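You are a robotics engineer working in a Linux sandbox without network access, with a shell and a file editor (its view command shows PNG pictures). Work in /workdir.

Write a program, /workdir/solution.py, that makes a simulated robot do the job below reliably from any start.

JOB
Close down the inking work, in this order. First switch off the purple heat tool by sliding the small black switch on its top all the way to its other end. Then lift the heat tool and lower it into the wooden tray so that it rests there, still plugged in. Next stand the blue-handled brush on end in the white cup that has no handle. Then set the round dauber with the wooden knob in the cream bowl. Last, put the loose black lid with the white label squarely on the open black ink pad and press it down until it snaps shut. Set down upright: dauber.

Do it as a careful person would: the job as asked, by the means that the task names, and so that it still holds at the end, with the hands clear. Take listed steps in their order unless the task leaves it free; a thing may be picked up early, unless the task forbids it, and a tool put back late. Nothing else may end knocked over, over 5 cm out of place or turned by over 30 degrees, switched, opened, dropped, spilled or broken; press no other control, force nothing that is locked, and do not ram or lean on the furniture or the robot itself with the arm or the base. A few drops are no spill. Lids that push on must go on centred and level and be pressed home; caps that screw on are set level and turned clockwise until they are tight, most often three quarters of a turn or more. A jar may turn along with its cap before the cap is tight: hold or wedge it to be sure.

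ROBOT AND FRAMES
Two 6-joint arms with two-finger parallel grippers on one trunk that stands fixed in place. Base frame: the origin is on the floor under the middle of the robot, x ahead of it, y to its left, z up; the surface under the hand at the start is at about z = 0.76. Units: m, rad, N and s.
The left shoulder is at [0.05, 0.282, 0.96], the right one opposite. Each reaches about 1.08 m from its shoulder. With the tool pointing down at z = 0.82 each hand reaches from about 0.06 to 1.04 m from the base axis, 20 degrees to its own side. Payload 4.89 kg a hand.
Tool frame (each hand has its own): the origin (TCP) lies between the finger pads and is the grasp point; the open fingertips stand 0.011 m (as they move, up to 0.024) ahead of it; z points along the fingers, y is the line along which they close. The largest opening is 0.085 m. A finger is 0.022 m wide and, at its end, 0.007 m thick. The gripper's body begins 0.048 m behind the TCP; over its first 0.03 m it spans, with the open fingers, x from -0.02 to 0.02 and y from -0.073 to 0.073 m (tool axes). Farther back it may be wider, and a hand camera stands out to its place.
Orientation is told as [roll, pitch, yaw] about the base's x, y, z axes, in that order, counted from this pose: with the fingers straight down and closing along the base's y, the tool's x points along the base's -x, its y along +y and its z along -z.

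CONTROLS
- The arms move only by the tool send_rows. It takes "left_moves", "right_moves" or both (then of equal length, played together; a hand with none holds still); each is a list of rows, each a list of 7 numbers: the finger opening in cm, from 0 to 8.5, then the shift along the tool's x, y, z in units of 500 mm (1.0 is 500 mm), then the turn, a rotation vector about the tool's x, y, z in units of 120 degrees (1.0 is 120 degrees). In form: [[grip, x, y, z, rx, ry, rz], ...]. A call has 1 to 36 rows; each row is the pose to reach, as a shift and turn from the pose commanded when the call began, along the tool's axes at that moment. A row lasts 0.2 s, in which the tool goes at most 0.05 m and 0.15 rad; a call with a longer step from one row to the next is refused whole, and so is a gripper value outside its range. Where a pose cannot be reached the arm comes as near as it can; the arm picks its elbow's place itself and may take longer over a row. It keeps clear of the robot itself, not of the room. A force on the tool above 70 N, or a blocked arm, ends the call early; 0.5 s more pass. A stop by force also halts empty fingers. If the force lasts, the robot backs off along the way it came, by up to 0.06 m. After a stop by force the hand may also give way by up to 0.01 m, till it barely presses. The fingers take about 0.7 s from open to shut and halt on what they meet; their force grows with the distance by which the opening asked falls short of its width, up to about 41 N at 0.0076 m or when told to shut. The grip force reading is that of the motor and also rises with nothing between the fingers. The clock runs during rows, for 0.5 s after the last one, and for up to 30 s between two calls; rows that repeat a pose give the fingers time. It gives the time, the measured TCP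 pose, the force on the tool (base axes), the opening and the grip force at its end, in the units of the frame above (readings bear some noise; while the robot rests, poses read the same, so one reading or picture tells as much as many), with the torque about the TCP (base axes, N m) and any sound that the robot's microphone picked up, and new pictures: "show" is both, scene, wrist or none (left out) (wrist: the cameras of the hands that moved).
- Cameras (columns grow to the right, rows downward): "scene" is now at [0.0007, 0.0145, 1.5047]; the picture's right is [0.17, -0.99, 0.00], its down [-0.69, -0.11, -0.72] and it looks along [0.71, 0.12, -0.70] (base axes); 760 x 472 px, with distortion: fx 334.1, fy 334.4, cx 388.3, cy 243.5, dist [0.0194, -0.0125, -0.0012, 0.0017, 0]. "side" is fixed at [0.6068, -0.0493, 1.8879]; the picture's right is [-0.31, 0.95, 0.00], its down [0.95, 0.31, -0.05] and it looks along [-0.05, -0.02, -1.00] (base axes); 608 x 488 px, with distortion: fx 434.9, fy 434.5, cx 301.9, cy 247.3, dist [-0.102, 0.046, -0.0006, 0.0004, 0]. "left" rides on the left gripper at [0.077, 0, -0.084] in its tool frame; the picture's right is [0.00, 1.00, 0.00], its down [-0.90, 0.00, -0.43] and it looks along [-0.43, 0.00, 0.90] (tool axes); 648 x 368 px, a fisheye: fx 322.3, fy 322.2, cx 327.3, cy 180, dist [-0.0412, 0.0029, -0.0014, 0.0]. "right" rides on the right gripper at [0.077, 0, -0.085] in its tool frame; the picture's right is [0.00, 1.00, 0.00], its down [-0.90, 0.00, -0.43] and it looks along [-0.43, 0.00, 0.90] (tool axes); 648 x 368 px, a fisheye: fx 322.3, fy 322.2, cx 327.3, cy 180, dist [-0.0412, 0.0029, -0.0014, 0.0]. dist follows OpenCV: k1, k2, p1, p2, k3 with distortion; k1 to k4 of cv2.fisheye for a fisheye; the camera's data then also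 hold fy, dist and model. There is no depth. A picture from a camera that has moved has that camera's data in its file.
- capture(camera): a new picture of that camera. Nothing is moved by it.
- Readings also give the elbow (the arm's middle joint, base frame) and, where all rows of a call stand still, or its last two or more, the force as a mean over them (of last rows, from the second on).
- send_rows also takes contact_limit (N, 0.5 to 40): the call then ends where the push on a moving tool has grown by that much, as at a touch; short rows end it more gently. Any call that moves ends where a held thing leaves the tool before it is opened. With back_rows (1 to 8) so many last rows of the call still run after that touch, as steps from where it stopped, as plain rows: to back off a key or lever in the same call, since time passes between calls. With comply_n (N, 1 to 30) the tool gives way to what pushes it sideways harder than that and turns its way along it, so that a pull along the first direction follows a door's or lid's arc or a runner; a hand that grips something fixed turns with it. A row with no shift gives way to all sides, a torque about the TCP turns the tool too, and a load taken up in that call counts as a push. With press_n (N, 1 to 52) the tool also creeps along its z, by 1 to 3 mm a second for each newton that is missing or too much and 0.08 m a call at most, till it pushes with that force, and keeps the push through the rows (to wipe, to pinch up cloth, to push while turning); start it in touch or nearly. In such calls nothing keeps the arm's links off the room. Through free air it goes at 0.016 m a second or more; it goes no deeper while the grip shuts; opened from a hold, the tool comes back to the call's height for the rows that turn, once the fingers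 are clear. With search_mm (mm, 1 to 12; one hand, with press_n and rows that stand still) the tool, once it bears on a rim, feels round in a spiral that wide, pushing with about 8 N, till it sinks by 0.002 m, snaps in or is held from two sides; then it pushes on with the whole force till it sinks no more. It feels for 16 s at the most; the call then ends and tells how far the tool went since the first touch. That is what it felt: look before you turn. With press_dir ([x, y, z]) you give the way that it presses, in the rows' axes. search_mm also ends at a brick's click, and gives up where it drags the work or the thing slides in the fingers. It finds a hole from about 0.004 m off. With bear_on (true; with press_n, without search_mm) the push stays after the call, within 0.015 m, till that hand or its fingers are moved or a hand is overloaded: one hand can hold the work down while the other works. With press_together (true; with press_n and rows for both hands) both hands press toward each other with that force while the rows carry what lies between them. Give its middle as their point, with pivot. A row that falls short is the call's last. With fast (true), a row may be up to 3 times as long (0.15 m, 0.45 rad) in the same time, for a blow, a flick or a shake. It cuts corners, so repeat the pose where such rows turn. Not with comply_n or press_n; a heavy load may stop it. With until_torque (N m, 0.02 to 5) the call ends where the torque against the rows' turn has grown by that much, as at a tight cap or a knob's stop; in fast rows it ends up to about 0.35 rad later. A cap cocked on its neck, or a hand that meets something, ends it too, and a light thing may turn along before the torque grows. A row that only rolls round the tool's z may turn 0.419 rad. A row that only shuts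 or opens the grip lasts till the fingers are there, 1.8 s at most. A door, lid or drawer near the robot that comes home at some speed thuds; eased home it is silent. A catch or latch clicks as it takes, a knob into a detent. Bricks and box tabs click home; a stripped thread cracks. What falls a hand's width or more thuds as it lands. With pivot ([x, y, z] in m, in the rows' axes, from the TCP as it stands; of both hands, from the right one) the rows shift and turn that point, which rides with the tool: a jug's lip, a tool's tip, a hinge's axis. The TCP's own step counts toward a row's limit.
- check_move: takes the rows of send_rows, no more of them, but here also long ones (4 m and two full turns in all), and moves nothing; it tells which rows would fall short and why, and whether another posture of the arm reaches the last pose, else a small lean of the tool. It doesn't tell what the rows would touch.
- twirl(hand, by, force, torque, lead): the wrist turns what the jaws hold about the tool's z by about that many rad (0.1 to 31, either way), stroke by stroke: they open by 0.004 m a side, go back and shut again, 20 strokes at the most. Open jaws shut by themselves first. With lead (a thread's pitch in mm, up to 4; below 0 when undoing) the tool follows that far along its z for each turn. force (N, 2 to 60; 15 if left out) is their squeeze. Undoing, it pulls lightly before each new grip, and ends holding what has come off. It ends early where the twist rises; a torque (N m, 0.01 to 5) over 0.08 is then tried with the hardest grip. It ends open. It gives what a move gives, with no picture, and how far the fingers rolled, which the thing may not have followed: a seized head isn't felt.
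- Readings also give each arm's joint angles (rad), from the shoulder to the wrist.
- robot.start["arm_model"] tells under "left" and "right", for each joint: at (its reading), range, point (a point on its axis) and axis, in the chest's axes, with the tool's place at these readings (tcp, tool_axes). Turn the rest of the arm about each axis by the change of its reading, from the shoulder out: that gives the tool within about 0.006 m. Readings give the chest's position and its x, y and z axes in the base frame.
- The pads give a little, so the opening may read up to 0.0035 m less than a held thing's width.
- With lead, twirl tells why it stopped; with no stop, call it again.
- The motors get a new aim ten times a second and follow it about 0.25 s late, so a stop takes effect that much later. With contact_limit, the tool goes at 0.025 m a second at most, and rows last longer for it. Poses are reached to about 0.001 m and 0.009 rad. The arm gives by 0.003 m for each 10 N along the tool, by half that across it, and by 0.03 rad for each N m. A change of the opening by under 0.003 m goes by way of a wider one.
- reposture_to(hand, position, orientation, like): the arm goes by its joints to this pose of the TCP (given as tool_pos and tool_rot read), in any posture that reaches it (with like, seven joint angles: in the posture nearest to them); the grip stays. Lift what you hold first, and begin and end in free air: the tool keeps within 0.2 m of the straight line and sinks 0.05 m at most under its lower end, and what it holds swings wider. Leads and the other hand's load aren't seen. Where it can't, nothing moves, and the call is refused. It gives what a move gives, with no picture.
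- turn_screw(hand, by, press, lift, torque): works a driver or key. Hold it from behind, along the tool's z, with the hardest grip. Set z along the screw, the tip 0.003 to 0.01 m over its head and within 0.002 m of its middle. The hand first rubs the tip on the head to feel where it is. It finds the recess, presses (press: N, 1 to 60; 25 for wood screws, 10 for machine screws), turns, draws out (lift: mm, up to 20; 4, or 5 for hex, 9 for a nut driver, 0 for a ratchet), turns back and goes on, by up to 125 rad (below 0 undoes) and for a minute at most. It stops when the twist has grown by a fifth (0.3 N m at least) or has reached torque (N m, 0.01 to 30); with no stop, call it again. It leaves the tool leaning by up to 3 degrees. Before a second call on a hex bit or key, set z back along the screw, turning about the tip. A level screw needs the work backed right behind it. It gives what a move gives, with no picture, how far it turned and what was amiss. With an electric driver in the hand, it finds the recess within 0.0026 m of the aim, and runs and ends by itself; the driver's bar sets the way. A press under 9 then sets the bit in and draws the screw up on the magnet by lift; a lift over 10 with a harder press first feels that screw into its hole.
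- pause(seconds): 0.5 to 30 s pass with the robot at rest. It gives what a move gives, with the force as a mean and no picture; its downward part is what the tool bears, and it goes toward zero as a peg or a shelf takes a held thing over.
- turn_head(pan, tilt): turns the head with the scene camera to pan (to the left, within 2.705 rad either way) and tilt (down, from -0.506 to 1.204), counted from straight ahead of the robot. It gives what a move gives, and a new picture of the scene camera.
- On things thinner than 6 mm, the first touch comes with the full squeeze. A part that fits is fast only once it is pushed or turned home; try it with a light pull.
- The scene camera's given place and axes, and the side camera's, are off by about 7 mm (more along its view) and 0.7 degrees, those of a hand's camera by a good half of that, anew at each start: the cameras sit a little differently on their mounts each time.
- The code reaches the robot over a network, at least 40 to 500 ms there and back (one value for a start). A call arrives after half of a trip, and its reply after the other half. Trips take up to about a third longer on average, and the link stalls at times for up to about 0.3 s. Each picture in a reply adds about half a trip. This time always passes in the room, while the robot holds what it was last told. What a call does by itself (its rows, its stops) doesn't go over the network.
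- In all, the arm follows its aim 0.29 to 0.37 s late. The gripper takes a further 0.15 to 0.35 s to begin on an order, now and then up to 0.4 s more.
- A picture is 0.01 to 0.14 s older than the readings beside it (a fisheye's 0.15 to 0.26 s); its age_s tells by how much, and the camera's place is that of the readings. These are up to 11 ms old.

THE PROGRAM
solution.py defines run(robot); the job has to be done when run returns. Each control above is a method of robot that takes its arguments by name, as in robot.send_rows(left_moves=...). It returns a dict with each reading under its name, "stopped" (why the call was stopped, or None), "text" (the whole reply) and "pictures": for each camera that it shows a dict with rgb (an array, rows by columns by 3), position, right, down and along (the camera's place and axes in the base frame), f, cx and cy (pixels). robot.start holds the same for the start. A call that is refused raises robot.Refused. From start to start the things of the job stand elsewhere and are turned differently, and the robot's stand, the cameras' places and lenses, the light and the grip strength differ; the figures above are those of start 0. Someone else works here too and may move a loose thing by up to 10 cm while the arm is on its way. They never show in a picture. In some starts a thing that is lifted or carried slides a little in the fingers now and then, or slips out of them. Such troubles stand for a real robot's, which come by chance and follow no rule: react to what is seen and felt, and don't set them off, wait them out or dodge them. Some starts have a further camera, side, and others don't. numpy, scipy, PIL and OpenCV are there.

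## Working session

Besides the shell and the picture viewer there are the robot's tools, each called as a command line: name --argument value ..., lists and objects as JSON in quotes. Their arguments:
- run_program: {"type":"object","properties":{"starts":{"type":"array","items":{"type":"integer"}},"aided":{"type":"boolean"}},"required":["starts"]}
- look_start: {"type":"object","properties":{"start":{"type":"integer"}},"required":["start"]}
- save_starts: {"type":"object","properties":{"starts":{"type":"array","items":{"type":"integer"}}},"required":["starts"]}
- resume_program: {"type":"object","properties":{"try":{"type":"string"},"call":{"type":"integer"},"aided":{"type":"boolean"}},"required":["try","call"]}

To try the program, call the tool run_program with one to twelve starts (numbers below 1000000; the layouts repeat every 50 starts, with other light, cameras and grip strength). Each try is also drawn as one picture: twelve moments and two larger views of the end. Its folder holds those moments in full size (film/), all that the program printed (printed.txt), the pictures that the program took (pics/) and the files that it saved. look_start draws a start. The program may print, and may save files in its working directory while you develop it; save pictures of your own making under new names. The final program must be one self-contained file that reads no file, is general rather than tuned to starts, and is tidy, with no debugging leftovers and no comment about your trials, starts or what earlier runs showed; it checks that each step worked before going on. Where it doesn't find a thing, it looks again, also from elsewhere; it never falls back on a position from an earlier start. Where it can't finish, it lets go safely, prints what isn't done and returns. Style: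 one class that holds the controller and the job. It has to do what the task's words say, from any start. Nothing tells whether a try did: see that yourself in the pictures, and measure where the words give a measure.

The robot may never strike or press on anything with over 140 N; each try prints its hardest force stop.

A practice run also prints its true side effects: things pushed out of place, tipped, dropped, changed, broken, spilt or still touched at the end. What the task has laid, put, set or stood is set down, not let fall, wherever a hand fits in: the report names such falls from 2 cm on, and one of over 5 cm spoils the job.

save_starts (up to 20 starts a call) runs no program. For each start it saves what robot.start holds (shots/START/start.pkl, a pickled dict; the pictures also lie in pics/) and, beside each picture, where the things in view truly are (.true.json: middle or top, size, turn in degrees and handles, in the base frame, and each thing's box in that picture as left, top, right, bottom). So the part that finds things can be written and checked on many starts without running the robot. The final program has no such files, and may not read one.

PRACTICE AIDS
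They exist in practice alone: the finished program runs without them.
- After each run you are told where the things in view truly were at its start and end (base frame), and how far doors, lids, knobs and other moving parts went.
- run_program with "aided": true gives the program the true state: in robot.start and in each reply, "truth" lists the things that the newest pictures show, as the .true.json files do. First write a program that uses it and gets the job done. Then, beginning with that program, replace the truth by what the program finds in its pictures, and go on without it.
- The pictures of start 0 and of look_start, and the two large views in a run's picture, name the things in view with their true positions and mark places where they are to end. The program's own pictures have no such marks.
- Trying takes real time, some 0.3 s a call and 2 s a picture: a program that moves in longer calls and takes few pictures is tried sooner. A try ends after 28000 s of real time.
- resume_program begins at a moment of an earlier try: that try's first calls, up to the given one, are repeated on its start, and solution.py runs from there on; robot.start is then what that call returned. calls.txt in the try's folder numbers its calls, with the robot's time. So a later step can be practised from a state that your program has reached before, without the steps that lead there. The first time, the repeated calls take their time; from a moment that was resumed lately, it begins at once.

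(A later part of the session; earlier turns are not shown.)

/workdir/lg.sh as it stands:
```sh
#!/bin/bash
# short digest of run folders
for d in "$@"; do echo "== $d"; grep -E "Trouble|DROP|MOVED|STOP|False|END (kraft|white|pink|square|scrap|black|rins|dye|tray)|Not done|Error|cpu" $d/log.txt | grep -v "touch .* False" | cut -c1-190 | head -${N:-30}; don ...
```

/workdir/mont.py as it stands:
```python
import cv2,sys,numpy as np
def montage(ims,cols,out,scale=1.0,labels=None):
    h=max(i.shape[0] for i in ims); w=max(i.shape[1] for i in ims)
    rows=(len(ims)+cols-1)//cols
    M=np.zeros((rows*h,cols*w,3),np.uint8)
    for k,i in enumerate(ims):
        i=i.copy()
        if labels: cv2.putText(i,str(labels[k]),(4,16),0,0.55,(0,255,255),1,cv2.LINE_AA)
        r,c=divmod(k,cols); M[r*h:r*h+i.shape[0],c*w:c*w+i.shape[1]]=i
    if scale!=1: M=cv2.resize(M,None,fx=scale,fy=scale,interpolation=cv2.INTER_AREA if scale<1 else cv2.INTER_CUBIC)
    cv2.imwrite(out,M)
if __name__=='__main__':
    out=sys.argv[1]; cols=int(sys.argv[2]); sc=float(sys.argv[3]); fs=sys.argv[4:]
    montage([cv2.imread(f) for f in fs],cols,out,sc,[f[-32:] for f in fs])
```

```bash
cd /workdir && N=14 ./lg.sh runs/031_start*
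```

```text
== runs/031_start200
cpu 17 t 381.8 pics 52
== runs/031_start201
   MOVED kraft backing card [0.685, -0.4, 0.76] -86.0 -> [0.658, -0.402, 0.76] -68.0 0
   MOVED tray for finished cards [0.57, -0.202, 0.773] -164.0 -> [0.566, -0.203, 0.773] -164.0 0
   MOVED white tag [0.69, -0.26, 0.76] -96.0 -> [0.686, -0.261, 0.76] -96.0 0
   51 c209 are_papers_home-survey track card False 0.97 err [0.6 0.2 0. ] -0.1 tilt 0
END tray for finished cards moved 4 turned 1 [0.566, -0.203, 0.773] 0 
END white tag moved 4 turned 0 [0.686, -0.261, 0.76] 0 
END kraft backing card moved 28 turned 19 [0.657, -0.402, 0.76] 0 
cpu 17 t 351.5 pics 52
== runs/031_start202
   MOVED kraft backing card [0.685, -0.35, 0.76] -86.0 -> [0.692, -0.345, 0.76] -84.0 0
   32 c126 stand_brush-set_down track cup False 0.27 err [ 3.7 -0.2  0. ] 0.0 tilt 0
Trouble: the cup was not seen at its place.
END kraft backing card moved 9 turned 2 [0.692, -0.345, 0.76] 0 
cpu 18 t 435.1 pics 57
== runs/031_start203
cpu 18 t 392.2 pics 52
== runs/031_start204
cpu 19 t 422.4 pics 52
== runs/031_start205
   MOVED kraft backing card [0.635, -0.35, 0.76] -86.0 -> [0.598, -0.341, 0.76] -73.0 0
   MOVED wash brush [0.35, 0.308, 0.765] -90.0 -> [0.371, 0.233, 0.765] -91.0 9
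   29 c111 pick-descend track brush False 0.07 err [-14.9  76.3   0. ] 1.3 tilt 9
Trouble: the brush was not seen at its place.
   56 c225 are_papers_home-survey track card False 0.21 err [34.2  8.4  0. ] -5.7 tilt 0
END kraft backing card moved 38 turned 13 [0.598, -0.341, 0.76] 0 
cpu 18 t 432.5 pics 57
== runs/031_start206
   32 c122 stand_brush-set_down track cup False 0.26 err [ 5. -0.  0.] 0.0 tilt 0
Trouble: the cup was not seen at its place.
   MOVED wash brush [0.604, 0.258, 0.838] -179.0 -> [0.604, 0.254, 0.838] 177.0 56
   STOP stopped in row 4 (left hand): the held thing left the tool; the commanded pose is now the measured one
Trouble: the lid slipped out of the fingers.
   51 c204 close_pad-approach track lid False 0.22 err [-16.7 -12.3 -15.5] 60.0 tilt 14
Trouble: the lid was not seen at its place.
   55 c216 close_pad-approach track lid False 0.51 err [ 0.8 -0.5 -3.1] -0.6 tilt 14
Trouble: the lid was not seen at its place.
cpu 19 t 440.5 pics 69
== runs/031_start207
cpu 18 t 358.1 pics 52
== runs/031_start208
cpu 18 t 367.7 pics 52
== runs/031_start209
cpu 18 t 396.8 pics 52
== runs/031_start210
   STOP stopped in row 9 (right hand): the held thing left the tool; the commanded pose is now the measured one
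Trouble: the heat tool slipped out of the fingers.
   27 c100 lift_tool-survey track heat tool False 0.28 err [  5.2 -20.1   0. ] -8.3 tilt 0
Trouble: the heat tool was not seen at its place.
   MOVED kraft backing card [0.735, -0.45, 0.76] -86.0 -> [0.722, -0.446, 0.76] -84.0 0
   STOP stopped in row 7 (left hand): the held thing left the tool; the commanded pose is now the measured one
Trouble: the brush slipped out of the fingers.
   48 c179 stand_brush-approach track brush False 0.13 err [27.9 86.8  0. ] 14.6 tilt 9
Trouble: the brush was not seen at its place.
Trouble: the brush slipped out of the fingers.
   STOP stopped in row 1 (left hand): the held thing left the tool; the commanded pose is now the measured one
Trouble: stopped in row 1 (left hand): the held thing left the tool; the commanded pose is now the measured one.
   57 c213 stand_brush-approach track brush False 0.26 err [ 30.  -11.8   0. ] 12.9 tilt 27
Trouble: the brush was not seen at its place.
== runs/031_start211
   MOVED kraft backing card [0.685, -0.4, 0.76] -86.0 -> [0.538, -0.419, 0.76] -122.0 0
   51 c200 are_papers_home-survey track card False 0.05 err [144.8  21.7   0. ] 36.2 tilt 0
   MOVED kraft backing card [0.538, -0.419, 0.76] -122.0 -> [0.638, -0.421, 0.76] -101.0 0
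   MOVED kraft backing card [0.638, -0.421, 0.76] -101.0 -> [0.644, -0.422, 0.76] -99.0 0
   press False [-1.2, -0.7, 3.6] [-0.4 -0.4 -0.5] 0.07
   56 c221 are_papers_home-survey track card False 0.22 err [34.9 -2.1  0. ] 7.5 tilt 0
   MOVED kraft backing card [0.644, -0.422, 0.76] -99.0 -> [0.681, -0.405, 0.76] -88.0 0
   press False [0.3, -0.2, 2.5] [ 0.4  0.  -0.3] 0.07
END kraft backing card moved 6 turned 2 [0.681, -0.405, 0.76] 0 
cpu 18 t 426.8 pics 62
```

View /workdir/runs/031_start210/film.png

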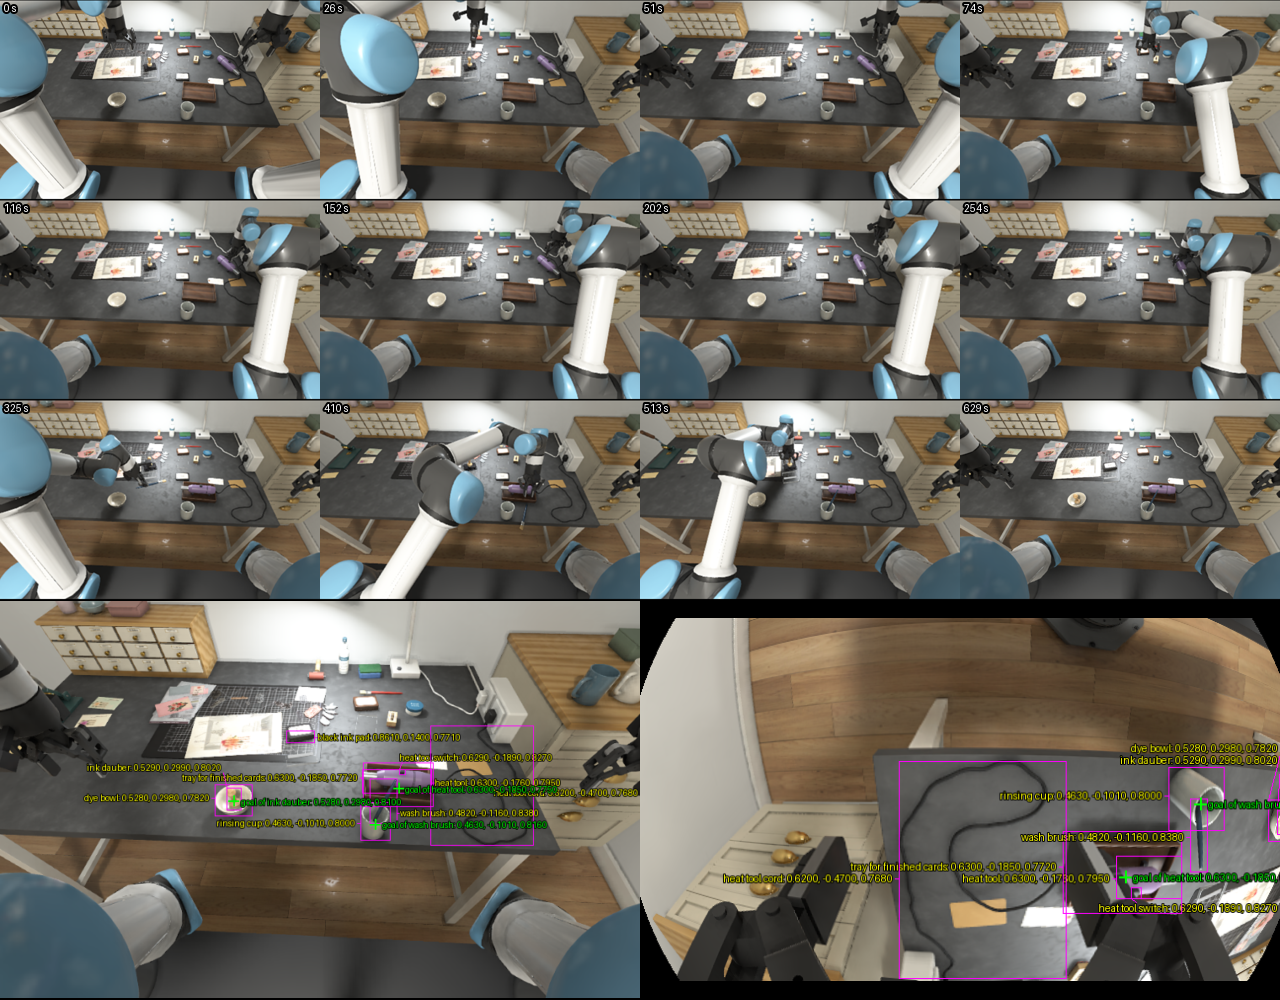

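```bash
cd /workdir && sed -n '/STEP stand_brush/,/RESULT stand_brush/p' runs/031_start210/log.txt | cut -c1-170
```

```text
STEP stand_brush call 153 t 302.6
   42 c156 stand_brush-approach track brush True 1.0 err [-0.1 -1.   0. ] 0.5 tilt 1
   43 c159 pick-descend track brush True 0.99 err [-0.5 -0.8  0. ] 0.4 tilt 1
   44 c162 pick-descend track brush True 0.95 err [ 0.4 -1.8  0. ] 0.4 tilt 1
   45 c169 stand_brush-look_at load brush  err [0.2 1.5 1.4] -1.4 tilt 23 w 9.4
   45 c169 stand_brush-look_at track cup True 0.88 err [-0.2  0.7  0. ] 0.0 tilt 0
   STOP stopped in row 7 (left hand): the held thing left the tool; the commanded pose is now the measured one
Trouble: the brush slipped out of the fingers.
   47 c176 is_in_cup-look_at track cup True 0.96 err [-0.3  0.   0. ] 0.0 tilt 0
   47 c176 is_in_cup-look_at best brush 0.41 err [21.  88.8 71.1] -172.2 tilt 9
   48 c179 stand_brush-approach track brush False 0.13 err [27.9 86.8  0. ] 14.6 tilt 9
   51 c188 find_near-look_at find brush True 0.76 err [ 0.9  0.3 -1.1] -0.7 tilt 9
Trouble: the brush was not seen at its place.
   53 c195 is_in_cup-look_at track cup True 0.96 err [-0.  -0.2  0. ] 0.0 tilt 0
   53 c195 is_in_cup-look_at best brush 0.28 err [-21.1  77.4  75.7] -73.4 tilt 9
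   54 c198 stand_brush-approach track brush True 0.93 err [-0.4  0.5 -1.1] -0.4 tilt 9
   55 c201 pick-descend track brush True 0.94 err [ 0.2  0.2 -1.1] -0.5 tilt 9
   56 c204 pick-descend track brush True 0.92 err [-1.1  1.  -1.1] -0.6 tilt 9
Trouble: the brush slipped out of the fingers.
   STOP stopped in row 1 (left hand): the held thing left the tool; the commanded pose is now the measured one
Trouble: stopped in row 1 (left hand): the held thing left the tool; the commanded pose is now the measured one.
   57 c213 stand_brush-approach track brush False 0.26 err [ 30.  -11.8   0. ] 12.9 tilt 27
   60 c222 find_near-look_at find brush True 0.81 err [-0.2 -0.4  0. ] 0.7 tilt 27
Trouble: the brush was not seen at its place.
   62 c229 is_in_cup-look_at track cup True 0.97 err [-0.2 -0.5  0. ] 0.0 tilt 0
   62 c229 is_in_cup-look_at best brush 0.31 err [-25.6  79.4  75.1] -71.9 tilt 27
   63 c232 stand_brush-approach track brush True 0.97 err [-1.6  0.5  0. ] 0.3 tilt 27
   64 c235 pick-descend track brush True 0.9 err [-1.7  0.6  0. ] 0.4 tilt 27
   65 c238 pick-descend track brush True 0.9 err [-2.7  0.9  0. ] 0.5 tilt 27
   66 c247 stand_brush-look_at load brush  err [-0.9  1.2 -1.3] -0.3 tilt 37 w 9.7
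   66 c247 stand_brush-look_at track cup True 0.91 err [-0.4  0.4  0. ] 0.0 tilt 0
   67 c252 stand_brush-set_down load brush  err [-0.5  1.  -2.1] -0.6 tilt 74 w 9.7
   67 c252 stand_brush-set_down track cup True 0.76 err [-0.5  0.6  0. ] 0.0 tilt 0
   touch 0.3 True
   69 c261 is_in_cup-look_at track cup True 0.9 err [-0.4  0.1  0. ] 0.0 tilt 0
   69 c261 is_in_cup-look_at best brush 1.0 err [ 2.1 -1.1 -1.1] -0.4 tilt 54
RESULT stand_brush True
```

run_program --starts '[212,213,214,215,216,217,218,219,220,221,222,223]' --aided true

```text
start 212: the program ran to its end; ended at 472 s after 260 calls; force stops 0; side effects: heat tool tipped; picture: runs/032_start212/film.png
truly, at the start (base frame, m): heat tool switch middle [0.76, -0.326, 0.82], slid to 0.012 (shut 0.0, open 0.012); heat tool middle [0.76, -0.325, 0.788], turned -102.0 degrees; tray for finished cards middle [0.486, -0.184, 0.772], turned -14.0 degrees; wash brush middle [0.45, 0.189, 0.765], turned 10.0 degrees; rinsing cup middle [0.583, 0.032, 0.8], turned -96.0 degrees; ink dauber middle [0.81, 0.191, 0.814], turned -90.0 degrees; dye bowl middle [0.586, 0.38, 0.782], turned -22.0 degrees; black ink pad middle [0.81, 0.191, 0.771], turned -74.0 degrees; white tag middle [0.69, -0.26, 0.76], turned -96.0 degrees; kraft backing card middle [0.685, -0.4, 0.76], turned -86.0 degrees; heat tool cord middle [0.59, -0.466, 0.765]; ink pad lid middle [0.72, -0.04, 0.766], turned -90.0 degrees; square acrylic block middle [0.702, 0.178, 0.77], turned -77.0 degrees; long lettering stamp middle [0.702, 0.178, 0.764], turned 103.0 degrees; heat tool plug middle [0.845, -0.473, 0.835], turned 180.0 degrees; wooden stamp middle [0.9, -0.145, 0.772], turned -10.0 degrees
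truly, at the end (base frame, m): heat tool switch middle [0.494, -0.159, 0.78], slid to -0.0 (shut 0.0, open 0.012); heat tool middle [0.501, -0.189, 0.795], turned 168.0 degrees; tray for finished cards middle [0.488, -0.19, 0.772], turned -12.0 degrees; wash brush middle [0.596, 0.054, 0.84], turned 59.0 degrees; rinsing cup middle [0.583, 0.032, 0.8], turned -96.0 degrees; ink dauber middle [0.586, 0.38, 0.802], turned -90.0 degrees; dye bowl middle [0.586, 0.38, 0.782], turned -22.0 degrees; black ink pad middle [0.81, 0.19, 0.771], turned -74.0 degrees; heat tool cord middle [0.483, -0.385, 0.776]
truly, parts that move: heat tool switch slides from 0 (shut) to 12 (open) mm: 12 at the start, -0 to 12 on the way, -0 at the end

start 213: the program ran to its end; ended at 398 s after 223 calls; force stops 0; side effects: none; picture: runs/032_start213/film.png
truly, at the start (base frame, m): heat tool switch middle [0.84, -0.31, 0.82], slid to 0.012 (shut 0.0, open 0.012); heat tool middle [0.839, -0.309, 0.788], turned -77.0 degrees; tray for finished cards middle [0.556, -0.145, 0.772], turned -27.0 degrees; wash brush middle [0.474, 0.143, 0.765], turned 125.0 degrees; rinsing cup middle [0.626, 0.184, 0.8], turned 76.0 degrees; ink dauber middle [0.86, 0.191, 0.814], turned -90.0 degrees; dye bowl middle [0.518, 0.435, 0.782], turned 171.0 degrees; black ink pad middle [0.86, 0.191, 0.771], turned -74.0 degrees; white tag middle [0.74, -0.26, 0.76], turned -96.0 degrees; square acrylic block middle [0.752, 0.178, 0.77], turned -77.0 degrees
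truly, at the end (base frame, m): heat tool switch middle [0.561, -0.148, 0.826], slid to 0.0 (shut 0.0, open 0.012); heat tool middle [0.55, -0.142, 0.794], turned -27.0 degrees; tray for finished cards middle [0.556, -0.145, 0.772], turned -27.0 degrees; wash brush middle [0.654, 0.175, 0.848], turned -19.0 degrees; rinsing cup middle [0.626, 0.184, 0.8], turned 76.0 degrees; ink dauber middle [0.52, 0.435, 0.802], turned -90.0 degrees; dye bowl middle [0.518, 0.435, 0.782], turned 171.0 degrees; black ink pad middle [0.86, 0.192, 0.771], turned -74.0 degrees; heat tool cord middle [0.608, -0.417, 0.765]
truly, parts that move: heat tool switch slides from 0 (shut) to 12 (open) mm: 12 at the start, -0 to 12 on the way, 0 at the end

start 214: the program ran to its end; ended at 383 s after 207 calls; force stops 0; side effects: none; picture: runs/032_start214/film.png
truly, at the start (base frame, m): heat tool switch middle [0.801, -0.33, 0.82], slid to 0.012 (shut 0.0, open 0.012); heat tool middle [0.801, -0.329, 0.788], turned -76.0 degrees; tray for finished cards middle [0.556, -0.194, 0.772], turned 13.0 degrees; wash brush middle [0.646, 0.02, 0.765], turned -13.0 degrees; rinsing cup middle [0.484, 0.042, 0.8], turned 77.0 degrees; ink dauber middle [0.86, 0.141, 0.814], turned -90.0 degrees; dye bowl middle [0.601, 0.21, 0.782], turned 9.0 degrees; black ink pad middle [0.86, 0.141, 0.771], turned -74.0 degrees; square acrylic block middle [0.752, 0.128, 0.77], turned -77.0 degrees; long lettering stamp middle [0.752, 0.128, 0.764], turned 103.0 degrees; pink ledger card middle [0.816, 0.333, 0.763], turned -82.0 degrees; scrap paper sheet middle [0.856, 0.372, 0.763]; white tag middle [0.74, -0.31, 0.76], turned -96.0 degrees; heat tool cord middle [0.655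, -0.502, 0.765]
truly, at the end (base frame, m): heat tool switch middle [0.556, -0.195, 0.828], slid to 0.0 (shut 0.0, open 0.012); heat tool middle [0.568, -0.192, 0.796], turned -167.0 degrees; tray for finished cards middle [0.556, -0.194, 0.772], turned 13.0 degrees; wash brush middle [0.506, 0.031, 0.838], turned -28.0 degrees; rinsing cup middle [0.484, 0.042, 0.8], turned 77.0 degrees; ink dauber middle [0.602, 0.211, 0.802], turned -90.0 degrees; dye bowl middle [0.601, 0.21, 0.782], turned 9.0 degrees; black ink pad middle [0.861, 0.142, 0.771], turned -74.0 degrees; heat tool cord middle [0.555, -0.467, 0.769]
truly, parts that move: heat tool switch slides from 0 (shut) to 12 (open) mm: 12 at the start, -0 to 12 on the way, 0 at the end

start 215: the program ran to its end; ended at 364 s after 210 calls; force stops 0; side effects: none; picture: runs/032_start215/film.png
truly, at the start (base frame, m): heat tool switch middle [0.749, -0.332, 0.82], slid to 0.012 (shut 0.0, open 0.012); heat tool middle [0.749, -0.331, 0.788], turned -105.0 degrees; tray for finished cards middle [0.58, -0.23, 0.772], turned -90.0 degrees; wash brush middle [0.467, 0.032, 0.765], turned -23.0 degrees; rinsing cup middle [0.435, -0.077, 0.8], turned -102.0 degrees; ink dauber middle [0.81, 0.141, 0.814], turned -90.0 degrees; dye bowl middle [0.534, 0.355, 0.782], turned 130.0 degrees; black ink pad middle [0.81, 0.141, 0.771], turned -74.0 degrees; square acrylic block middle [0.702, 0.128, 0.77], turned -77.0 degrees; long lettering stamp middle [0.702, 0.128, 0.764], turned 103.0 degrees; kraft backing card middle [0.685, -0.45, 0.76], turned -86.0 degrees; heat tool cord middle [0.585, -0.508, 0.765]; white tag middle [0.69, -0.31, 0.76], turned -96.0 degrees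; pink ledger card middle [0.766, 0.333, 0.763], turned -82.0 degrees; heat tool plug middle [0.845, -0.523, 0.835], turned 180.0 degrees; ink pad lid middle [0.72, -0.09, 0.766], turned -90.0 degrees
truly, at the end (base frame, m): heat tool switch middle [0.573, -0.232, 0.828], slid to 0.0 (shut 0.0, open 0.012); heat tool middle [0.577, -0.22, 0.796], turned -90.0 degrees; tray for finished cards middle [0.58, -0.229, 0.772], turned -90.0 degrees; wash brush middle [0.455, -0.098, 0.848], turned -47.0 degrees; rinsing cup middle [0.435, -0.077, 0.8], turned -102.0 degrees; ink dauber middle [0.534, 0.354, 0.802], turned -90.0 degrees; dye bowl middle [0.534, 0.355, 0.782], turned 130.0 degrees; black ink pad middle [0.811, 0.14, 0.771], turned -73.0 degrees; heat tool cord middle [0.552, -0.488, 0.765]
truly, parts that move: heat tool switch slides from 0 (shut) to 12 (open) mm: 12 at the start, -0 to 12 on the way, 0 at the end

start 216: the program ran to its end; ended at 434 s after 210 calls; force stops 0; side effects: none; picture: runs/032_start216/film.png
truly, at the start (base frame, m): heat tool switch middle [0.804, -0.308, 0.82], slid to 0.012 (shut 0.0, open 0.012); heat tool middle [0.804, -0.309, 0.788], turned 87.0 degrees; tray for finished cards middle [0.475, -0.196, 0.772], turned -9.0 degrees; wash brush middle [0.435, 0.045, 0.765], turned -81.0 degrees; rinsing cup middle [0.529, 0.079, 0.8], turned -104.0 degrees; ink dauber middle [0.76, 0.191, 0.814], turned -90.0 degrees; dye bowl middle [0.488, 0.417, 0.782], turned -178.0 degrees; black ink pad middle [0.76, 0.191, 0.771], turned -74.0 degrees; square acrylic block middle [0.652, 0.178, 0.77], turned -77.0 degrees; long lettering stamp middle [0.652, 0.178, 0.764], turned 103.0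 degrees; white tag middle [0.64, -0.26, 0.76], turned -96.0 degrees; heat tool cord middle [0.59, -0.359, 0.765]; kraft backing card middle [0.635, -0.4, 0.76], turned -86.0 degrees; small monogram stamp middle [0.828, 0.151, 0.764], turned -106.0 degrees; ink pad lid middle [0.67, -0.04, 0.766], turned -90.0 degrees; heat tool plug middle [0.795, -0.473, 0.835], turned 180.0 degrees
truly, at the end (base frame, m): heat tool switch middle [0.469, -0.196, 0.826], slid to 0.0 (shut 0.0, open 0.012); heat tool middle [0.482, -0.198, 0.794], turned 170.0 degrees; tray for finished cards middle [0.475, -0.196, 0.772], turned -9.0 degrees; wash brush middle [0.555, 0.093, 0.849], turned 31.0 degrees; rinsing cup middle [0.529, 0.079, 0.8], turned -104.0 degrees; ink dauber middle [0.487, 0.418, 0.802], turned -90.0 degrees; dye bowl middle [0.488, 0.417, 0.782], turned -178.0 degrees; black ink pad middle [0.759, 0.192, 0.771], turned -73.0 degrees; heat tool cord middle [0.445, -0.47, 0.738]; kraft backing card middle [0.635, -0.4, 0.76], turned -86.0 degrees
truly, parts that move: heat tool switch slides from 0 (shut) to 12 (open) mm: 12 at the start, -0 to 12 on the way, 0 at the end

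start 217: the program ran to its end; ended at 368 s after 209 calls; force stops 0; side effects: none; picture: runs/032_start217/film.png
truly, at the start (base frame, m): heat tool switch middle [0.881, -0.292, 0.82], slid to 0.012 (shut 0.0, open 0.012); heat tool middle [0.881, -0.293, 0.788], turned 129.0 degrees; tray for finished cards middle [0.579, -0.125, 0.772], turned -96.0 degrees; wash brush middle [0.482, 0.247, 0.765], turned 95.0 degrees; rinsing cup middle [0.618, 0.089, 0.8], turned -171.0 degrees; ink dauber middle [0.86, 0.191, 0.814], turned -90.0 degrees; dye bowl middle [0.662, 0.373, 0.782], turned 7.0 degrees; black ink pad middle [0.86, 0.191, 0.771], turned -74.0 degrees; square acrylic block middle [0.752, 0.178, 0.77], turned -77.0 degrees; long lettering stamp middle [0.752, 0.178, 0.764], turned 103.0 degrees; pink ledger card middle [0.816, 0.383, 0.763], turned -82.0 degrees; heat tool cord middle [0.629, -0.383, 0.765]; scrap paper sheet middle [0.856, 0.422, 0.763]
truly, at the end (base frame, m): heat tool switch middle [0.579, -0.124, 0.828], slid to 0.0 (shut 0.0, open 0.012); heat tool middle [0.58, -0.112, 0.796], turned -96.0 degrees; tray for finished cards middle [0.579, -0.124, 0.772], turned -96.0 degrees; wash brush middle [0.646, 0.096, 0.848], turned 14.0 degrees; rinsing cup middle [0.618, 0.089, 0.8], turned -171.0 degrees; ink dauber middle [0.664, 0.375, 0.802], turned -90.0 degrees; dye bowl middle [0.662, 0.373, 0.782], turned 7.0 degrees; black ink pad middle [0.86, 0.19, 0.771], turned -74.0 degrees; heat tool cord middle [0.585, -0.465, 0.767]
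truly, parts that move: heat tool switch slides from 0 (shut) to 12 (open) mm: 12 at the start, -0 to 12 on the way, 0 at the end

start 218: the program ran to its end; ended at 387 s after 210 calls; force stops 0; side effects: none; picture: runs/032_start218/film.png
truly, at the start (base frame, m): heat tool switch middle [0.743, -0.17, 0.82], slid to 0.012 (shut 0.0, open 0.012); heat tool middle [0.742, -0.171, 0.788], turned 19.0 degrees; tray for finished cards middle [0.49, -0.162, 0.772], turned -100.0 degrees; wash brush middle [0.508, 0.085, 0.765], turned -90.0 degrees; rinsing cup middle [0.424, 0.086, 0.8], turned -135.0 degrees; ink dauber middle [0.81, 0.191, 0.814], turned -90.0 degrees; dye bowl middle [0.489, 0.435, 0.782], turned -165.0 degrees; black ink pad middle [0.81, 0.191, 0.771], turned -74.0 degrees; square acrylic block middle [0.702, 0.178, 0.77], turned -77.0 degrees; long lettering stamp middle [0.702, 0.178, 0.764], turned 103.0 degrees; pink ledger card middle [0.766, 0.383, 0.763], turned -82.0 degrees; scrap paper sheet middle [0.806, 0.422, 0.763]; white tag middle [0.69, -0.26, 0.76], turned -96.0 degrees; small monogram stamp middle [0.878, 0.151, 0.764], turned -106.0 degrees; heat tool cord middle [0.659, -0.377, 0.765]; craft mat middle [0.899, 0.416, 0.761], turned -90.0 degrees
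truly, at the end (base frame, m): heat tool switch middle [0.49, -0.165, 0.827], slid to 0.0 (shut 0.0, open 0.012); heat tool middle [0.491, -0.152, 0.795], turned -100.0 degrees; tray for finished cards middle [0.49, -0.161, 0.772], turned -100.0 degrees; wash brush middle [0.445, 0.073, 0.839], turned -31.0 degrees; rinsing cup middle [0.424, 0.086, 0.8], turned -135.0 degrees; ink dauber middle [0.487, 0.435, 0.802], turned -45.0 degrees; dye bowl middle [0.489, 0.435, 0.782], turned -165.0 degrees; black ink pad middle [0.81, 0.19, 0.771], turned -73.0 degrees; heat tool cord middle [0.459, -0.443, 0.735]
truly, parts that move: heat tool switch slides from 0 (shut) to 12 (open) mm: 12 at the start, -0 to 12 on the way, 0 at the end

start 219: the program ran to its end; ended at 414 s after 253 calls; force stops 0; side effects: none; picture: runs/032_start219/film.png
truly, at the start (base frame, m): heat tool switch middle [0.764, -0.273, 0.82], slid to 0.012 (shut 0.0, open 0.012); heat tool middle [0.763, -0.272, 0.788], turned -72.0 degrees; tray for finished cards middle [0.529, -0.14, 0.772], turned 1.0 degrees; wash brush middle [0.402, 0.083, 0.765], turned -99.0 degrees; rinsing cup middle [0.582, 0.319, 0.8], turned -17.0 degrees; ink dauber middle [0.81, 0.241, 0.814], turned -90.0 degrees; dye bowl middle [0.599, 0.45, 0.782], turned -163.0 degrees; black ink pad middle [0.81, 0.241, 0.771], turned -74.0 degrees; square acrylic block middle [0.702, 0.228, 0.77], turned -77.0 degrees; white tag middle [0.69, -0.21, 0.76], turned -96.0 degrees; long lettering stamp middle [0.702, 0.228, 0.764], turned 103.0 degrees; ink pad lid middle [0.72, 0.01, 0.766], turned -90.0 degrees; pink ledger card middle [0.766, 0.433, 0.763], turned -82.0 degrees; kraft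 backing card middle [0.685, -0.35, 0.76], turned -86.0 degrees; heat tool cord middle [0.608, -0.408, 0.765]
truly, at the end (base frame, m): heat tool switch middle [0.527, -0.136, 0.828], slid to 0.0 (shut 0.0, open 0.012); heat tool middle [0.54, -0.141, 0.796], turned -179.0 degrees; tray for finished cards middle [0.53, -0.14, 0.772], turned 1.0 degrees; wash brush middle [0.604, 0.309, 0.839], turned -23.0 degrees; rinsing cup middle [0.582, 0.319, 0.8], turned -17.0 degrees; ink dauber middle [0.598, 0.45, 0.802], turned -46.0 degrees; dye bowl middle [0.599, 0.45, 0.782], turned -163.0 degrees; black ink pad middle [0.81, 0.24, 0.771], turned -74.0 degrees; heat tool cord middle [0.482, -0.33, 0.768]
truly, parts that move: heat tool switch slides from 0 (shut) to 12 (open) mm: 12 at the start, -0 to 12 on the way, 0 at the end

start 220: the program ran to its end; ended at 420 s after 211 calls; force stops 0; side effects: none; picture: runs/032_start220/film.png
truly, at the start (base frame, m): heat tool switch middle [0.777, -0.223, 0.82], slid to 0.012 (shut 0.0, open 0.012); heat tool middle [0.776, -0.223, 0.788], turned -9.0 degrees; tray for finished cards middle [0.591, -0.128, 0.772], turned 91.0 degrees; wash brush middle [0.584, 0.188, 0.765], turned -141.0 degrees; rinsing cup middle [0.62, 0.057, 0.8], turned -90.0 degrees; ink dauber middle [0.859, 0.191, 0.814], turned -90.0 degrees; dye bowl middle [0.646, 0.43, 0.782], turned -58.0 degrees; black ink pad middle [0.859, 0.191, 0.771], turned -74.0 degrees; square acrylic block middle [0.752, 0.179, 0.77], turned -77.0 degrees; long lettering stamp middle [0.752, 0.179, 0.764], turned 103.0 degrees; white tag middle [0.74, -0.26, 0.76], turned -96.0 degrees; pink ledger card middle [0.815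, 0.383, 0.763], turned -82.0 degrees; ink pad lid middle [0.77, -0.04, 0.766], turned -90.0 degrees; heat tool cord middle [0.707, -0.41, 0.765]; kraft backing card middle [0.735, -0.4, 0.76], turned -86.0 degrees
truly, at the end (base frame, m): heat tool switch middle [0.593, -0.13, 0.828], slid to 0.0 (shut 0.0, open 0.012); heat tool middle [0.592, -0.117, 0.796], turned -89.0 degrees; tray for finished cards middle [0.591, -0.127, 0.772], turned 91.0 degrees; wash brush middle [0.645, 0.071, 0.848], turned 32.0 degrees; rinsing cup middle [0.62, 0.057, 0.8], turned -90.0 degrees; ink dauber middle [0.646, 0.43, 0.802], turned -90.0 degrees; dye bowl middle [0.646, 0.43, 0.782], turned -58.0 degrees; black ink pad middle [0.861, 0.191, 0.771], turned -74.0 degrees; heat tool cord middle [0.584, -0.444, 0.766]
truly, parts that move: heat tool switch slides from 0 (shut) to 12 (open) mm: 12 at the start, -0 to 12 on the way, 0 at the end

start 221: the program ran to its end; ended at 453 s after 225 calls; force stops 0; side effects: none; picture: runs/032_start221/film.png
truly, at the start (base frame, m): heat tool switch middle [0.784, -0.362, 0.82], slid to 0.012 (shut 0.0, open 0.012); heat tool middle [0.784, -0.361, 0.788], turned -79.0 degrees; tray for finished cards middle [0.459, -0.195, 0.772], turned -99.0 degrees; wash brush middle [0.47, 0.123, 0.765], turned -82.0 degrees; rinsing cup middle [0.567, 0.147, 0.8], turned -91.0 degrees; ink dauber middle [0.81, 0.141, 0.814], turned -90.0 degrees; dye bowl middle [0.452, 0.34, 0.782], turned 146.0 degrees; black ink pad middle [0.81, 0.141, 0.771], turned -74.0 degrees; white tag middle [0.69, -0.31, 0.76], turned -96.0 degrees; kraft backing card middle [0.685, -0.45, 0.76], turned -86.0 degrees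; square acrylic block middle [0.702, 0.128, 0.77], turned -77.0 degrees; ink pad lid middle [0.72, -0.09, 0.766], turned -90.0 degrees; long lettering stamp middle [0.702, 0.128, 0.764], turned 103.0 degrees; heat tool cord middle [0.609, -0.506, 0.765]; heat tool plug middle [0.845, -0.523, 0.835], turned 180.0 degrees; wooden stamp middle [0.9, -0.195, 0.772], turned -10.0 degrees
truly, at the end (base frame, m): heat tool switch middle [0.454, -0.197, 0.828], slid to 0.0 (shut 0.0, open 0.012); heat tool middle [0.46, -0.184, 0.796], turned -98.0 degrees; tray for finished cards middle [0.459, -0.194, 0.772], turned -99.0 degrees; wash brush middle [0.592, 0.141, 0.84], turned -13.0 degrees; rinsing cup middle [0.567, 0.147, 0.8], turned -91.0 degrees; ink dauber middle [0.452, 0.34, 0.802], turned -60.0 degrees; dye bowl middle [0.452, 0.34, 0.782], turned 146.0 degrees; black ink pad middle [0.811, 0.141, 0.771], turned -74.0 degrees; heat tool cord middle [0.495, -0.52, 0.76]
truly, parts that move: heat tool switch slides from 0 (shut) to 12 (open) mm: 12 at the start, -0 to 12 on the way, 0 at the end

start 222: the program ran to its end; ended at 421 s after 211 calls; force stops 0; side effects: none; picture: runs/032_start222/film.png
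truly, at the start (base frame, m): heat tool switch middle [0.825, -0.285, 0.82], slid to 0.012 (shut 0.0, open 0.012); heat tool middle [0.826, -0.284, 0.788], turned -116.0 degrees; tray for finished cards middle [0.468, -0.189, 0.772], turned 166.0 degrees; wash brush middle [0.517, 0.318, 0.765], turned 14.0 degrees; rinsing cup middle [0.582, 0.197, 0.8], turned -168.0 degrees; ink dauber middle [0.81, 0.191, 0.814], turned -90.0 degrees; dye bowl middle [0.553, 0.435, 0.782], turned 34.0 degrees; black ink pad middle [0.81, 0.191, 0.771], turned -74.0 degrees; square acrylic block middle [0.702, 0.178, 0.77], turned -77.0 degrees; long lettering stamp middle [0.702, 0.178, 0.764], turned 103.0 degrees; pink ledger card middle [0.766, 0.383, 0.763], turned -82.0 degrees; scrap paper sheet middle [0.806, 0.422, 0.763]; small monogram stamp middle [0.878, 0.151, 0.764], turned -106.0 degrees; postcard lettering stamp middle [0.921, 0.203, 0.764], turned -165.0 degrees; grey pear stamp middle [0.89, 0.105, 0.765], turned -90.0 degrees; heat tool cord middle [0.599, -0.452, 0.765]
truly, at the end (base frame, m): heat tool switch middle [0.469, -0.184, 0.828], slid to 0.0 (shut 0.0, open 0.012); heat tool middle [0.481, -0.191, 0.796], turned 167.0 degrees; tray for finished cards middle [0.47, -0.19, 0.772], turned 166.0 degrees; wash brush middle [0.606, 0.191, 0.839], turned -15.0 degrees; rinsing cup middle [0.582, 0.197, 0.8], turned -168.0 degrees; ink dauber middle [0.552, 0.435, 0.802], turned -90.0 degrees; dye bowl middle [0.553, 0.435, 0.782], turned 34.0 degrees; black ink pad middle [0.811, 0.19, 0.771], turned -74.0 degrees; heat tool cord middle [0.474, -0.427, 0.759]
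truly, parts that move: heat tool switch slides from 0 (shut) to 12 (open) mm: 12 at the start, -0 to 12 on the way, 0 at the end

start 223: the program ran to its end; ended at 342 s after 213 calls; force stops 0; side effects: none; picture: runs/032_start223/film.png
truly, at the start (base frame, m): heat tool switch middle [0.777, -0.289, 0.82], slid to 0.012 (shut 0.0, open 0.012); heat tool middle [0.777, -0.288, 0.788], turned -125.0 degrees; tray for finished cards middle [0.44, -0.108, 0.772], turned -82.0 degrees; wash brush middle [0.39, 0.271, 0.765], turned 130.0 degrees; rinsing cup middle [0.423, 0.129, 0.8], turned 81.0 degrees; ink dauber middle [0.76, 0.241, 0.814], turned -90.0 degrees; dye bowl middle [0.49, 0.418, 0.782], turned -4.0 degrees; black ink pad middle [0.76, 0.241, 0.771], turned -74.0 degrees; white tag middle [0.64, -0.21, 0.76], turned -96.0 degrees; kraft backing card middle [0.635, -0.35, 0.76], turned -86.0 degrees; heat tool cord middle [0.54, -0.407, 0.765]; square acrylic block middle [0.652, 0.228, 0.77], turned -77.0 degrees; long lettering stamp middle [0.652, 0.228, 0.764], turned 103.0 degrees; ink pad lid middle [0.67, 0.01, 0.766], turned -90.0 degrees; heat tool plug middle [0.795, -0.423, 0.835], turned 180.0 degrees; pink ledger card middle [0.716, 0.433, 0.763], turned -82.0 degrees
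truly, at the end (base frame, m): heat tool switch middle [0.436, -0.112, 0.828], slid to 0.0 (shut 0.0, open 0.012); heat tool middle [0.437, -0.098, 0.796], turned -81.0 degrees; tray for finished cards middle [0.44, -0.107, 0.772], turned -82.0 degrees; wash brush middle [0.445, 0.12, 0.838], turned 161.0 degrees; rinsing cup middle [0.423, 0.129, 0.8], turned 81.0 degrees; ink dauber middle [0.49, 0.417, 0.802], turned -90.0 degrees; dye bowl middle [0.49, 0.418, 0.782], turned -4.0 degrees; black ink pad middle [0.76, 0.241, 0.771], turned -74.0 degrees; heat tool cord middle [0.474, -0.389, 0.765]; kraft backing card middle [0.635, -0.35, 0.76], turned -86.0 degrees
truly, parts that move: heat tool switch slides from 0 (shut) to 12 (open) mm: 12 at the start, -0 to 12 on the way, 0 at the end
```

```bash
cd /workdir && N=14 ./lg.sh runs/032_start*
```

```text
== runs/032_start212
   MOVED heat tool [0.501, -0.177, 0.801] 166.0 -> [0.505, -0.152, 0.794] 176.0 92
   27 c104 is_in_tray-look_at track heat tool False 0.14 err [ -2.2 -31.1  -0.3] -6.4 tilt 92
Trouble: the heat tool was not seen at its place.
   MOVED tray for finished cards [0.487, -0.183, 0.772] -13.0 -> [0.488, -0.189, 0.772] -12.0 0
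END tray for finished cards moved 6 turned 2 [0.488, -0.19, 0.772] 0 
cpu 21 t 472.2 pics 66
== runs/032_start213
   MOVED wash brush [0.474, 0.143, 0.765] 125.0 -> [0.506, 0.055, 0.765] 124.0 9
   29 c106 pick-descend track brush False 0.16 err [-35.8  80.7   0. ] 0.3 tilt 9
Trouble: the brush was not seen at its place.
cpu 19 t 398.1 pics 57
== runs/032_start214
cpu 19 t 382.9 pics 52
== runs/032_start215
cpu 19 t 364.2 pics 52
== runs/032_start216
cpu 18 t 434.2 pics 52
== runs/032_start217
cpu 19 t 367.6 pics 52
== runs/032_start218
cpu 18 t 386.8 pics 52
== runs/032_start219
   STOP stopped in row 16 (left hand): the held thing left the tool; the commanded pose is now the measured one
Trouble: the brush slipped out of the fingers.
   33 c128 stand_brush-approach track brush False 0.06 err [46.9 67.9  0. ] 4.9 tilt 9
Trouble: the brush was not seen at its place.
cpu 21 t 413.6 pics 63
== runs/032_start220
cpu 20 t 419.4 pics 52
== runs/032_start221
   MOVED wash brush [0.47, 0.123, 0.765] -82.0 -> [0.411, 0.191, 0.765] -78.0 6
   29 c109 pick-descend track brush False 0.05 err [ 60.  -68.9   0. ] -3.6 tilt 9
Trouble: the brush was not seen at its place.
cpu 19 t 453.3 pics 57
== runs/032_start222
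cpu 20 t 421.3 pics 52
== runs/032_start223
cpu 18 t 342.2 pics 52
```

```bash
cd /workdir && sed -n '/STEP stow_tool/,/RESULT stow_tool/p' runs/032_start212/log.txt | cut -c1-190; ls runs/032_start212 | head -80; cat pk.py; sed -n 75,108p runs/032_start212/calls.txt | cut -c1-200
```

```text
STEP stow_tool call 62 t 119.5
   20 c74 lift_tool-survey track heat tool True 0.88 err [-0.3  0.5  0. ] 0.1 tilt 0
   20 c74 lift_tool-survey track tray True 0.9 err [-0.2 -0.5 -0.7] 0.2 tilt 0
   20 c74 lift_tool-survey find card True 1.0 err [-0.2  1.4  0. ] -0.4 tilt 0
   20 c74 lift_tool-survey find tag True 0.86 err [ 0.2 -0.   0. ] -0.1 tilt 0
   cord [-125. -131. -188. -211. -251. -291.]
   21 c77 lift_tool-approach track heat tool True 0.72 err [ 0.9 -0.6  0. ] 0.6 tilt 0
   22 c80 pick-descend track heat tool True 0.47 err [ 0.1 -2.4  0. ] 0.4 tilt 0
   23 c83 pick-descend track heat tool True 0.58 err [-0.4  2.4  0. ] 1.8 tilt 0
   24 c90 stow_tool-bring load heat tool  err [-2.   0.6  0.5] 0.0 tilt 0 w 50.3
   24 c90 stow_tool-bring track tray True 0.99 err [ 1.9  0.4 -0.7] 0.2 tilt 0
   25 c94 stow_tool-set_down load heat tool  err [-2.3  1.1 -0.2] 0.1 tilt 1 w 50.3
   25 c94 stow_tool-set_down track tray True 0.65 err [ 1.   1.3 -0.7] 0.1 tilt 0
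   touch 3.2 True
   MOVED heat tool [0.501, -0.177, 0.801] 166.0 -> [0.505, -0.152, 0.794] 176.0 92
   27 c104 is_in_tray-look_at track heat tool False 0.14 err [ -2.2 -31.1  -0.3] -6.4 tilt 92
   30 c114 find_near-look_at find heat tool True 0.57 err [ 2.2  2.6 -3.7] -0.7 tilt 92
Trouble: the heat tool was not seen at its place.
   34 c126 lift_tool-survey track heat tool True 0.81 err [ 1.4  2.8 -3.7] -0.9 tilt 92
   34 c126 lift_tool-survey track tray True 0.86 err [ 0.3 -0.7 -0.7] 0.5 tilt 0
   cord [210. 187. 238. 324. 353. 376.]
   35 c129 lift_tool-approach track heat tool True 0.73 err [ 2.5  2.2 -3.7] -0.5 tilt 92
   36 c132 pick-descend track heat tool True 0.59 err [ 1.3  2.2 -3.7] -0.2 tilt 92
   37 c135 pick-descend track heat tool True 0.54 err [ 2.1  1.8 -3.7] -0.6 tilt 92
   MOVED tray for finished cards [0.487, -0.183, 0.772] -13.0 -> [0.488, -0.189, 0.772] -12.0 0
   38 c141 stow_tool-bring load heat tool  err [ 2.1  6.4 -4.2] -0.2 tilt 94 w 61.2
   38 c141 stow_tool-bring track tray True 0.68 err [ 2.2  1.1 -0.7] 1.1 tilt 0
   39 c145 stow_tool-set_down load heat tool  err [ 2.   7.  -4.2] -0.9 tilt 94 w 61.2
   39 c145 stow_tool-set_down track tray True 0.65 err [10.3 -0.9 -0.7] 0.8 tilt 0
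   touch -4.1 True
   41 c155 is_in_tray-look_at track heat tool True 0.73 err [ 2.1  2.6 -1.3] -0.2 tilt 117
   41 c155 is_in_tray-look_at track tray True 0.92 err [ 0.3  0.7 -0.7] 0.3 tilt 0
RESULT stow_tool True
00_prepare-survey.pkl
01_prepare-survey.pkl
02_prepare-survey.pkl
03_prepare-survey.pkl
04_prepare-look_at.pkl
05_prepare-look_at.pkl
06_prepare-survey.pkl
07_prepare-survey.pkl
08_prepare-survey.pkl
09_prepare-survey.pkl
10_prepare-look_at.pkl
11_prepare-look_at.pkl
12_switch_off-approach.pkl
13_safely-switch_off.pkl
14_switch_off-descend.pkl
15_switch_off-descend.pkl
16_safely-is_switched_off.pkl
17_lift_tool-survey.pkl
18_lift_tool-survey.pkl
19_lift_tool-survey.pkl
20_lift_tool-survey.pkl
21_lift_tool-approach.pkl
22_pick-descend.pkl
23_pick-descend.pkl
24_stow_tool-bring.pkl
25_stow_tool-set_down.pkl
26_is_in_tray-look_at.pkl
27_is_in_tray-look_at.pkl
28_find_near-look_at.pkl
29_find_near-look_at.pkl
30_find_near-look_at.pkl
31_lift_tool-survey.pkl
32_lift_tool-survey.pkl
33_lift_tool-survey.pkl
34_lift_tool-survey.pkl
35_lift_tool-approach.pkl
36_pick-descend.pkl
37_pick-descend.pkl
38_stow_tool-bring.pkl
39_stow_tool-set_down.pkl
40_is_in_tray-look_at.pkl
41_is_in_tray-look_at.pkl
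42_stand_brush-approach.pkl
43_pick-descend.pkl
44_pick-descend.pkl
45_stand_brush-look_at.pkl
46_stand_brush-set_down.pkl
47_is_in_cup-look_at.pkl
48_is_in_cup-look_at.pkl
49_set_dauber-approach.pkl
50_pick-descend.pkl
51_pick-descend.pkl
52_set_dauber-bring.pkl
53_set_dauber-set_down.pkl
54_is_in_bowl-look_at.pkl
55_close_pad-look_at.pkl
56_close_pad-approach.pkl
57_pick-descend.pkl
58_pick-descend.pkl
59_close_pad-bring.pkl
60_safely-close_pad.pkl
61_safely-is_shut.pkl
62_are_papers_home-survey.pkl
63_are_papers_home-survey.pkl
64_are_papers_home-survey.pkl
65_are_papers_home-survey.pkl
calls.txt
cord.npy
film
film.png
log.txt
pics
printed.txt
solution.py
import sys,pickle,cv2
from mont import montage
out=sys.argv[1]; cols=int(sys.argv[2]); sc=float(sys.argv[3]); fs=sys.argv[4:]
montage([pickle.load(open(f,'rb'))['rgb'][...,::-1].copy() for f in fs],cols,out,sc,[f[-32:] for f in fs])
75 145.5 s send_rows
76 146.7 s send_rows
77 146.8 s capture
78 150.2 s send_rows
79 151.4 s send_rows
80 151.6 s capture
81 153.9 s send_rows
82 155.1 s send_rows
83 155.2 s capture
84 156.3 s send_rows
85 157.2 s send_rows
86 159.4 s send_rows
87 166.4 s send_rows
88 168.2 s send_rows
89 169.4 s send_rows
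90 169.5 s capture
91 170.9 s send_rows
92 173.3 s send_rows
93 174.4 s send_rows
94 174.6 s capture
95 179.7 s send_rows
96 181.0 s send_rows
97 182.2 s send_rows
98 186.2 s send_rows
99 187.4 s send_rows
100 187.5 s capture
101 195.7 s send_rows
102 198.0 s send_rows
103 199.2 s send_rows
104 199.3 s capture
105 207.5 s send_rows
106 209.0 s send_rows
107 210.2 s send_rows
108 210.4 s capture
```

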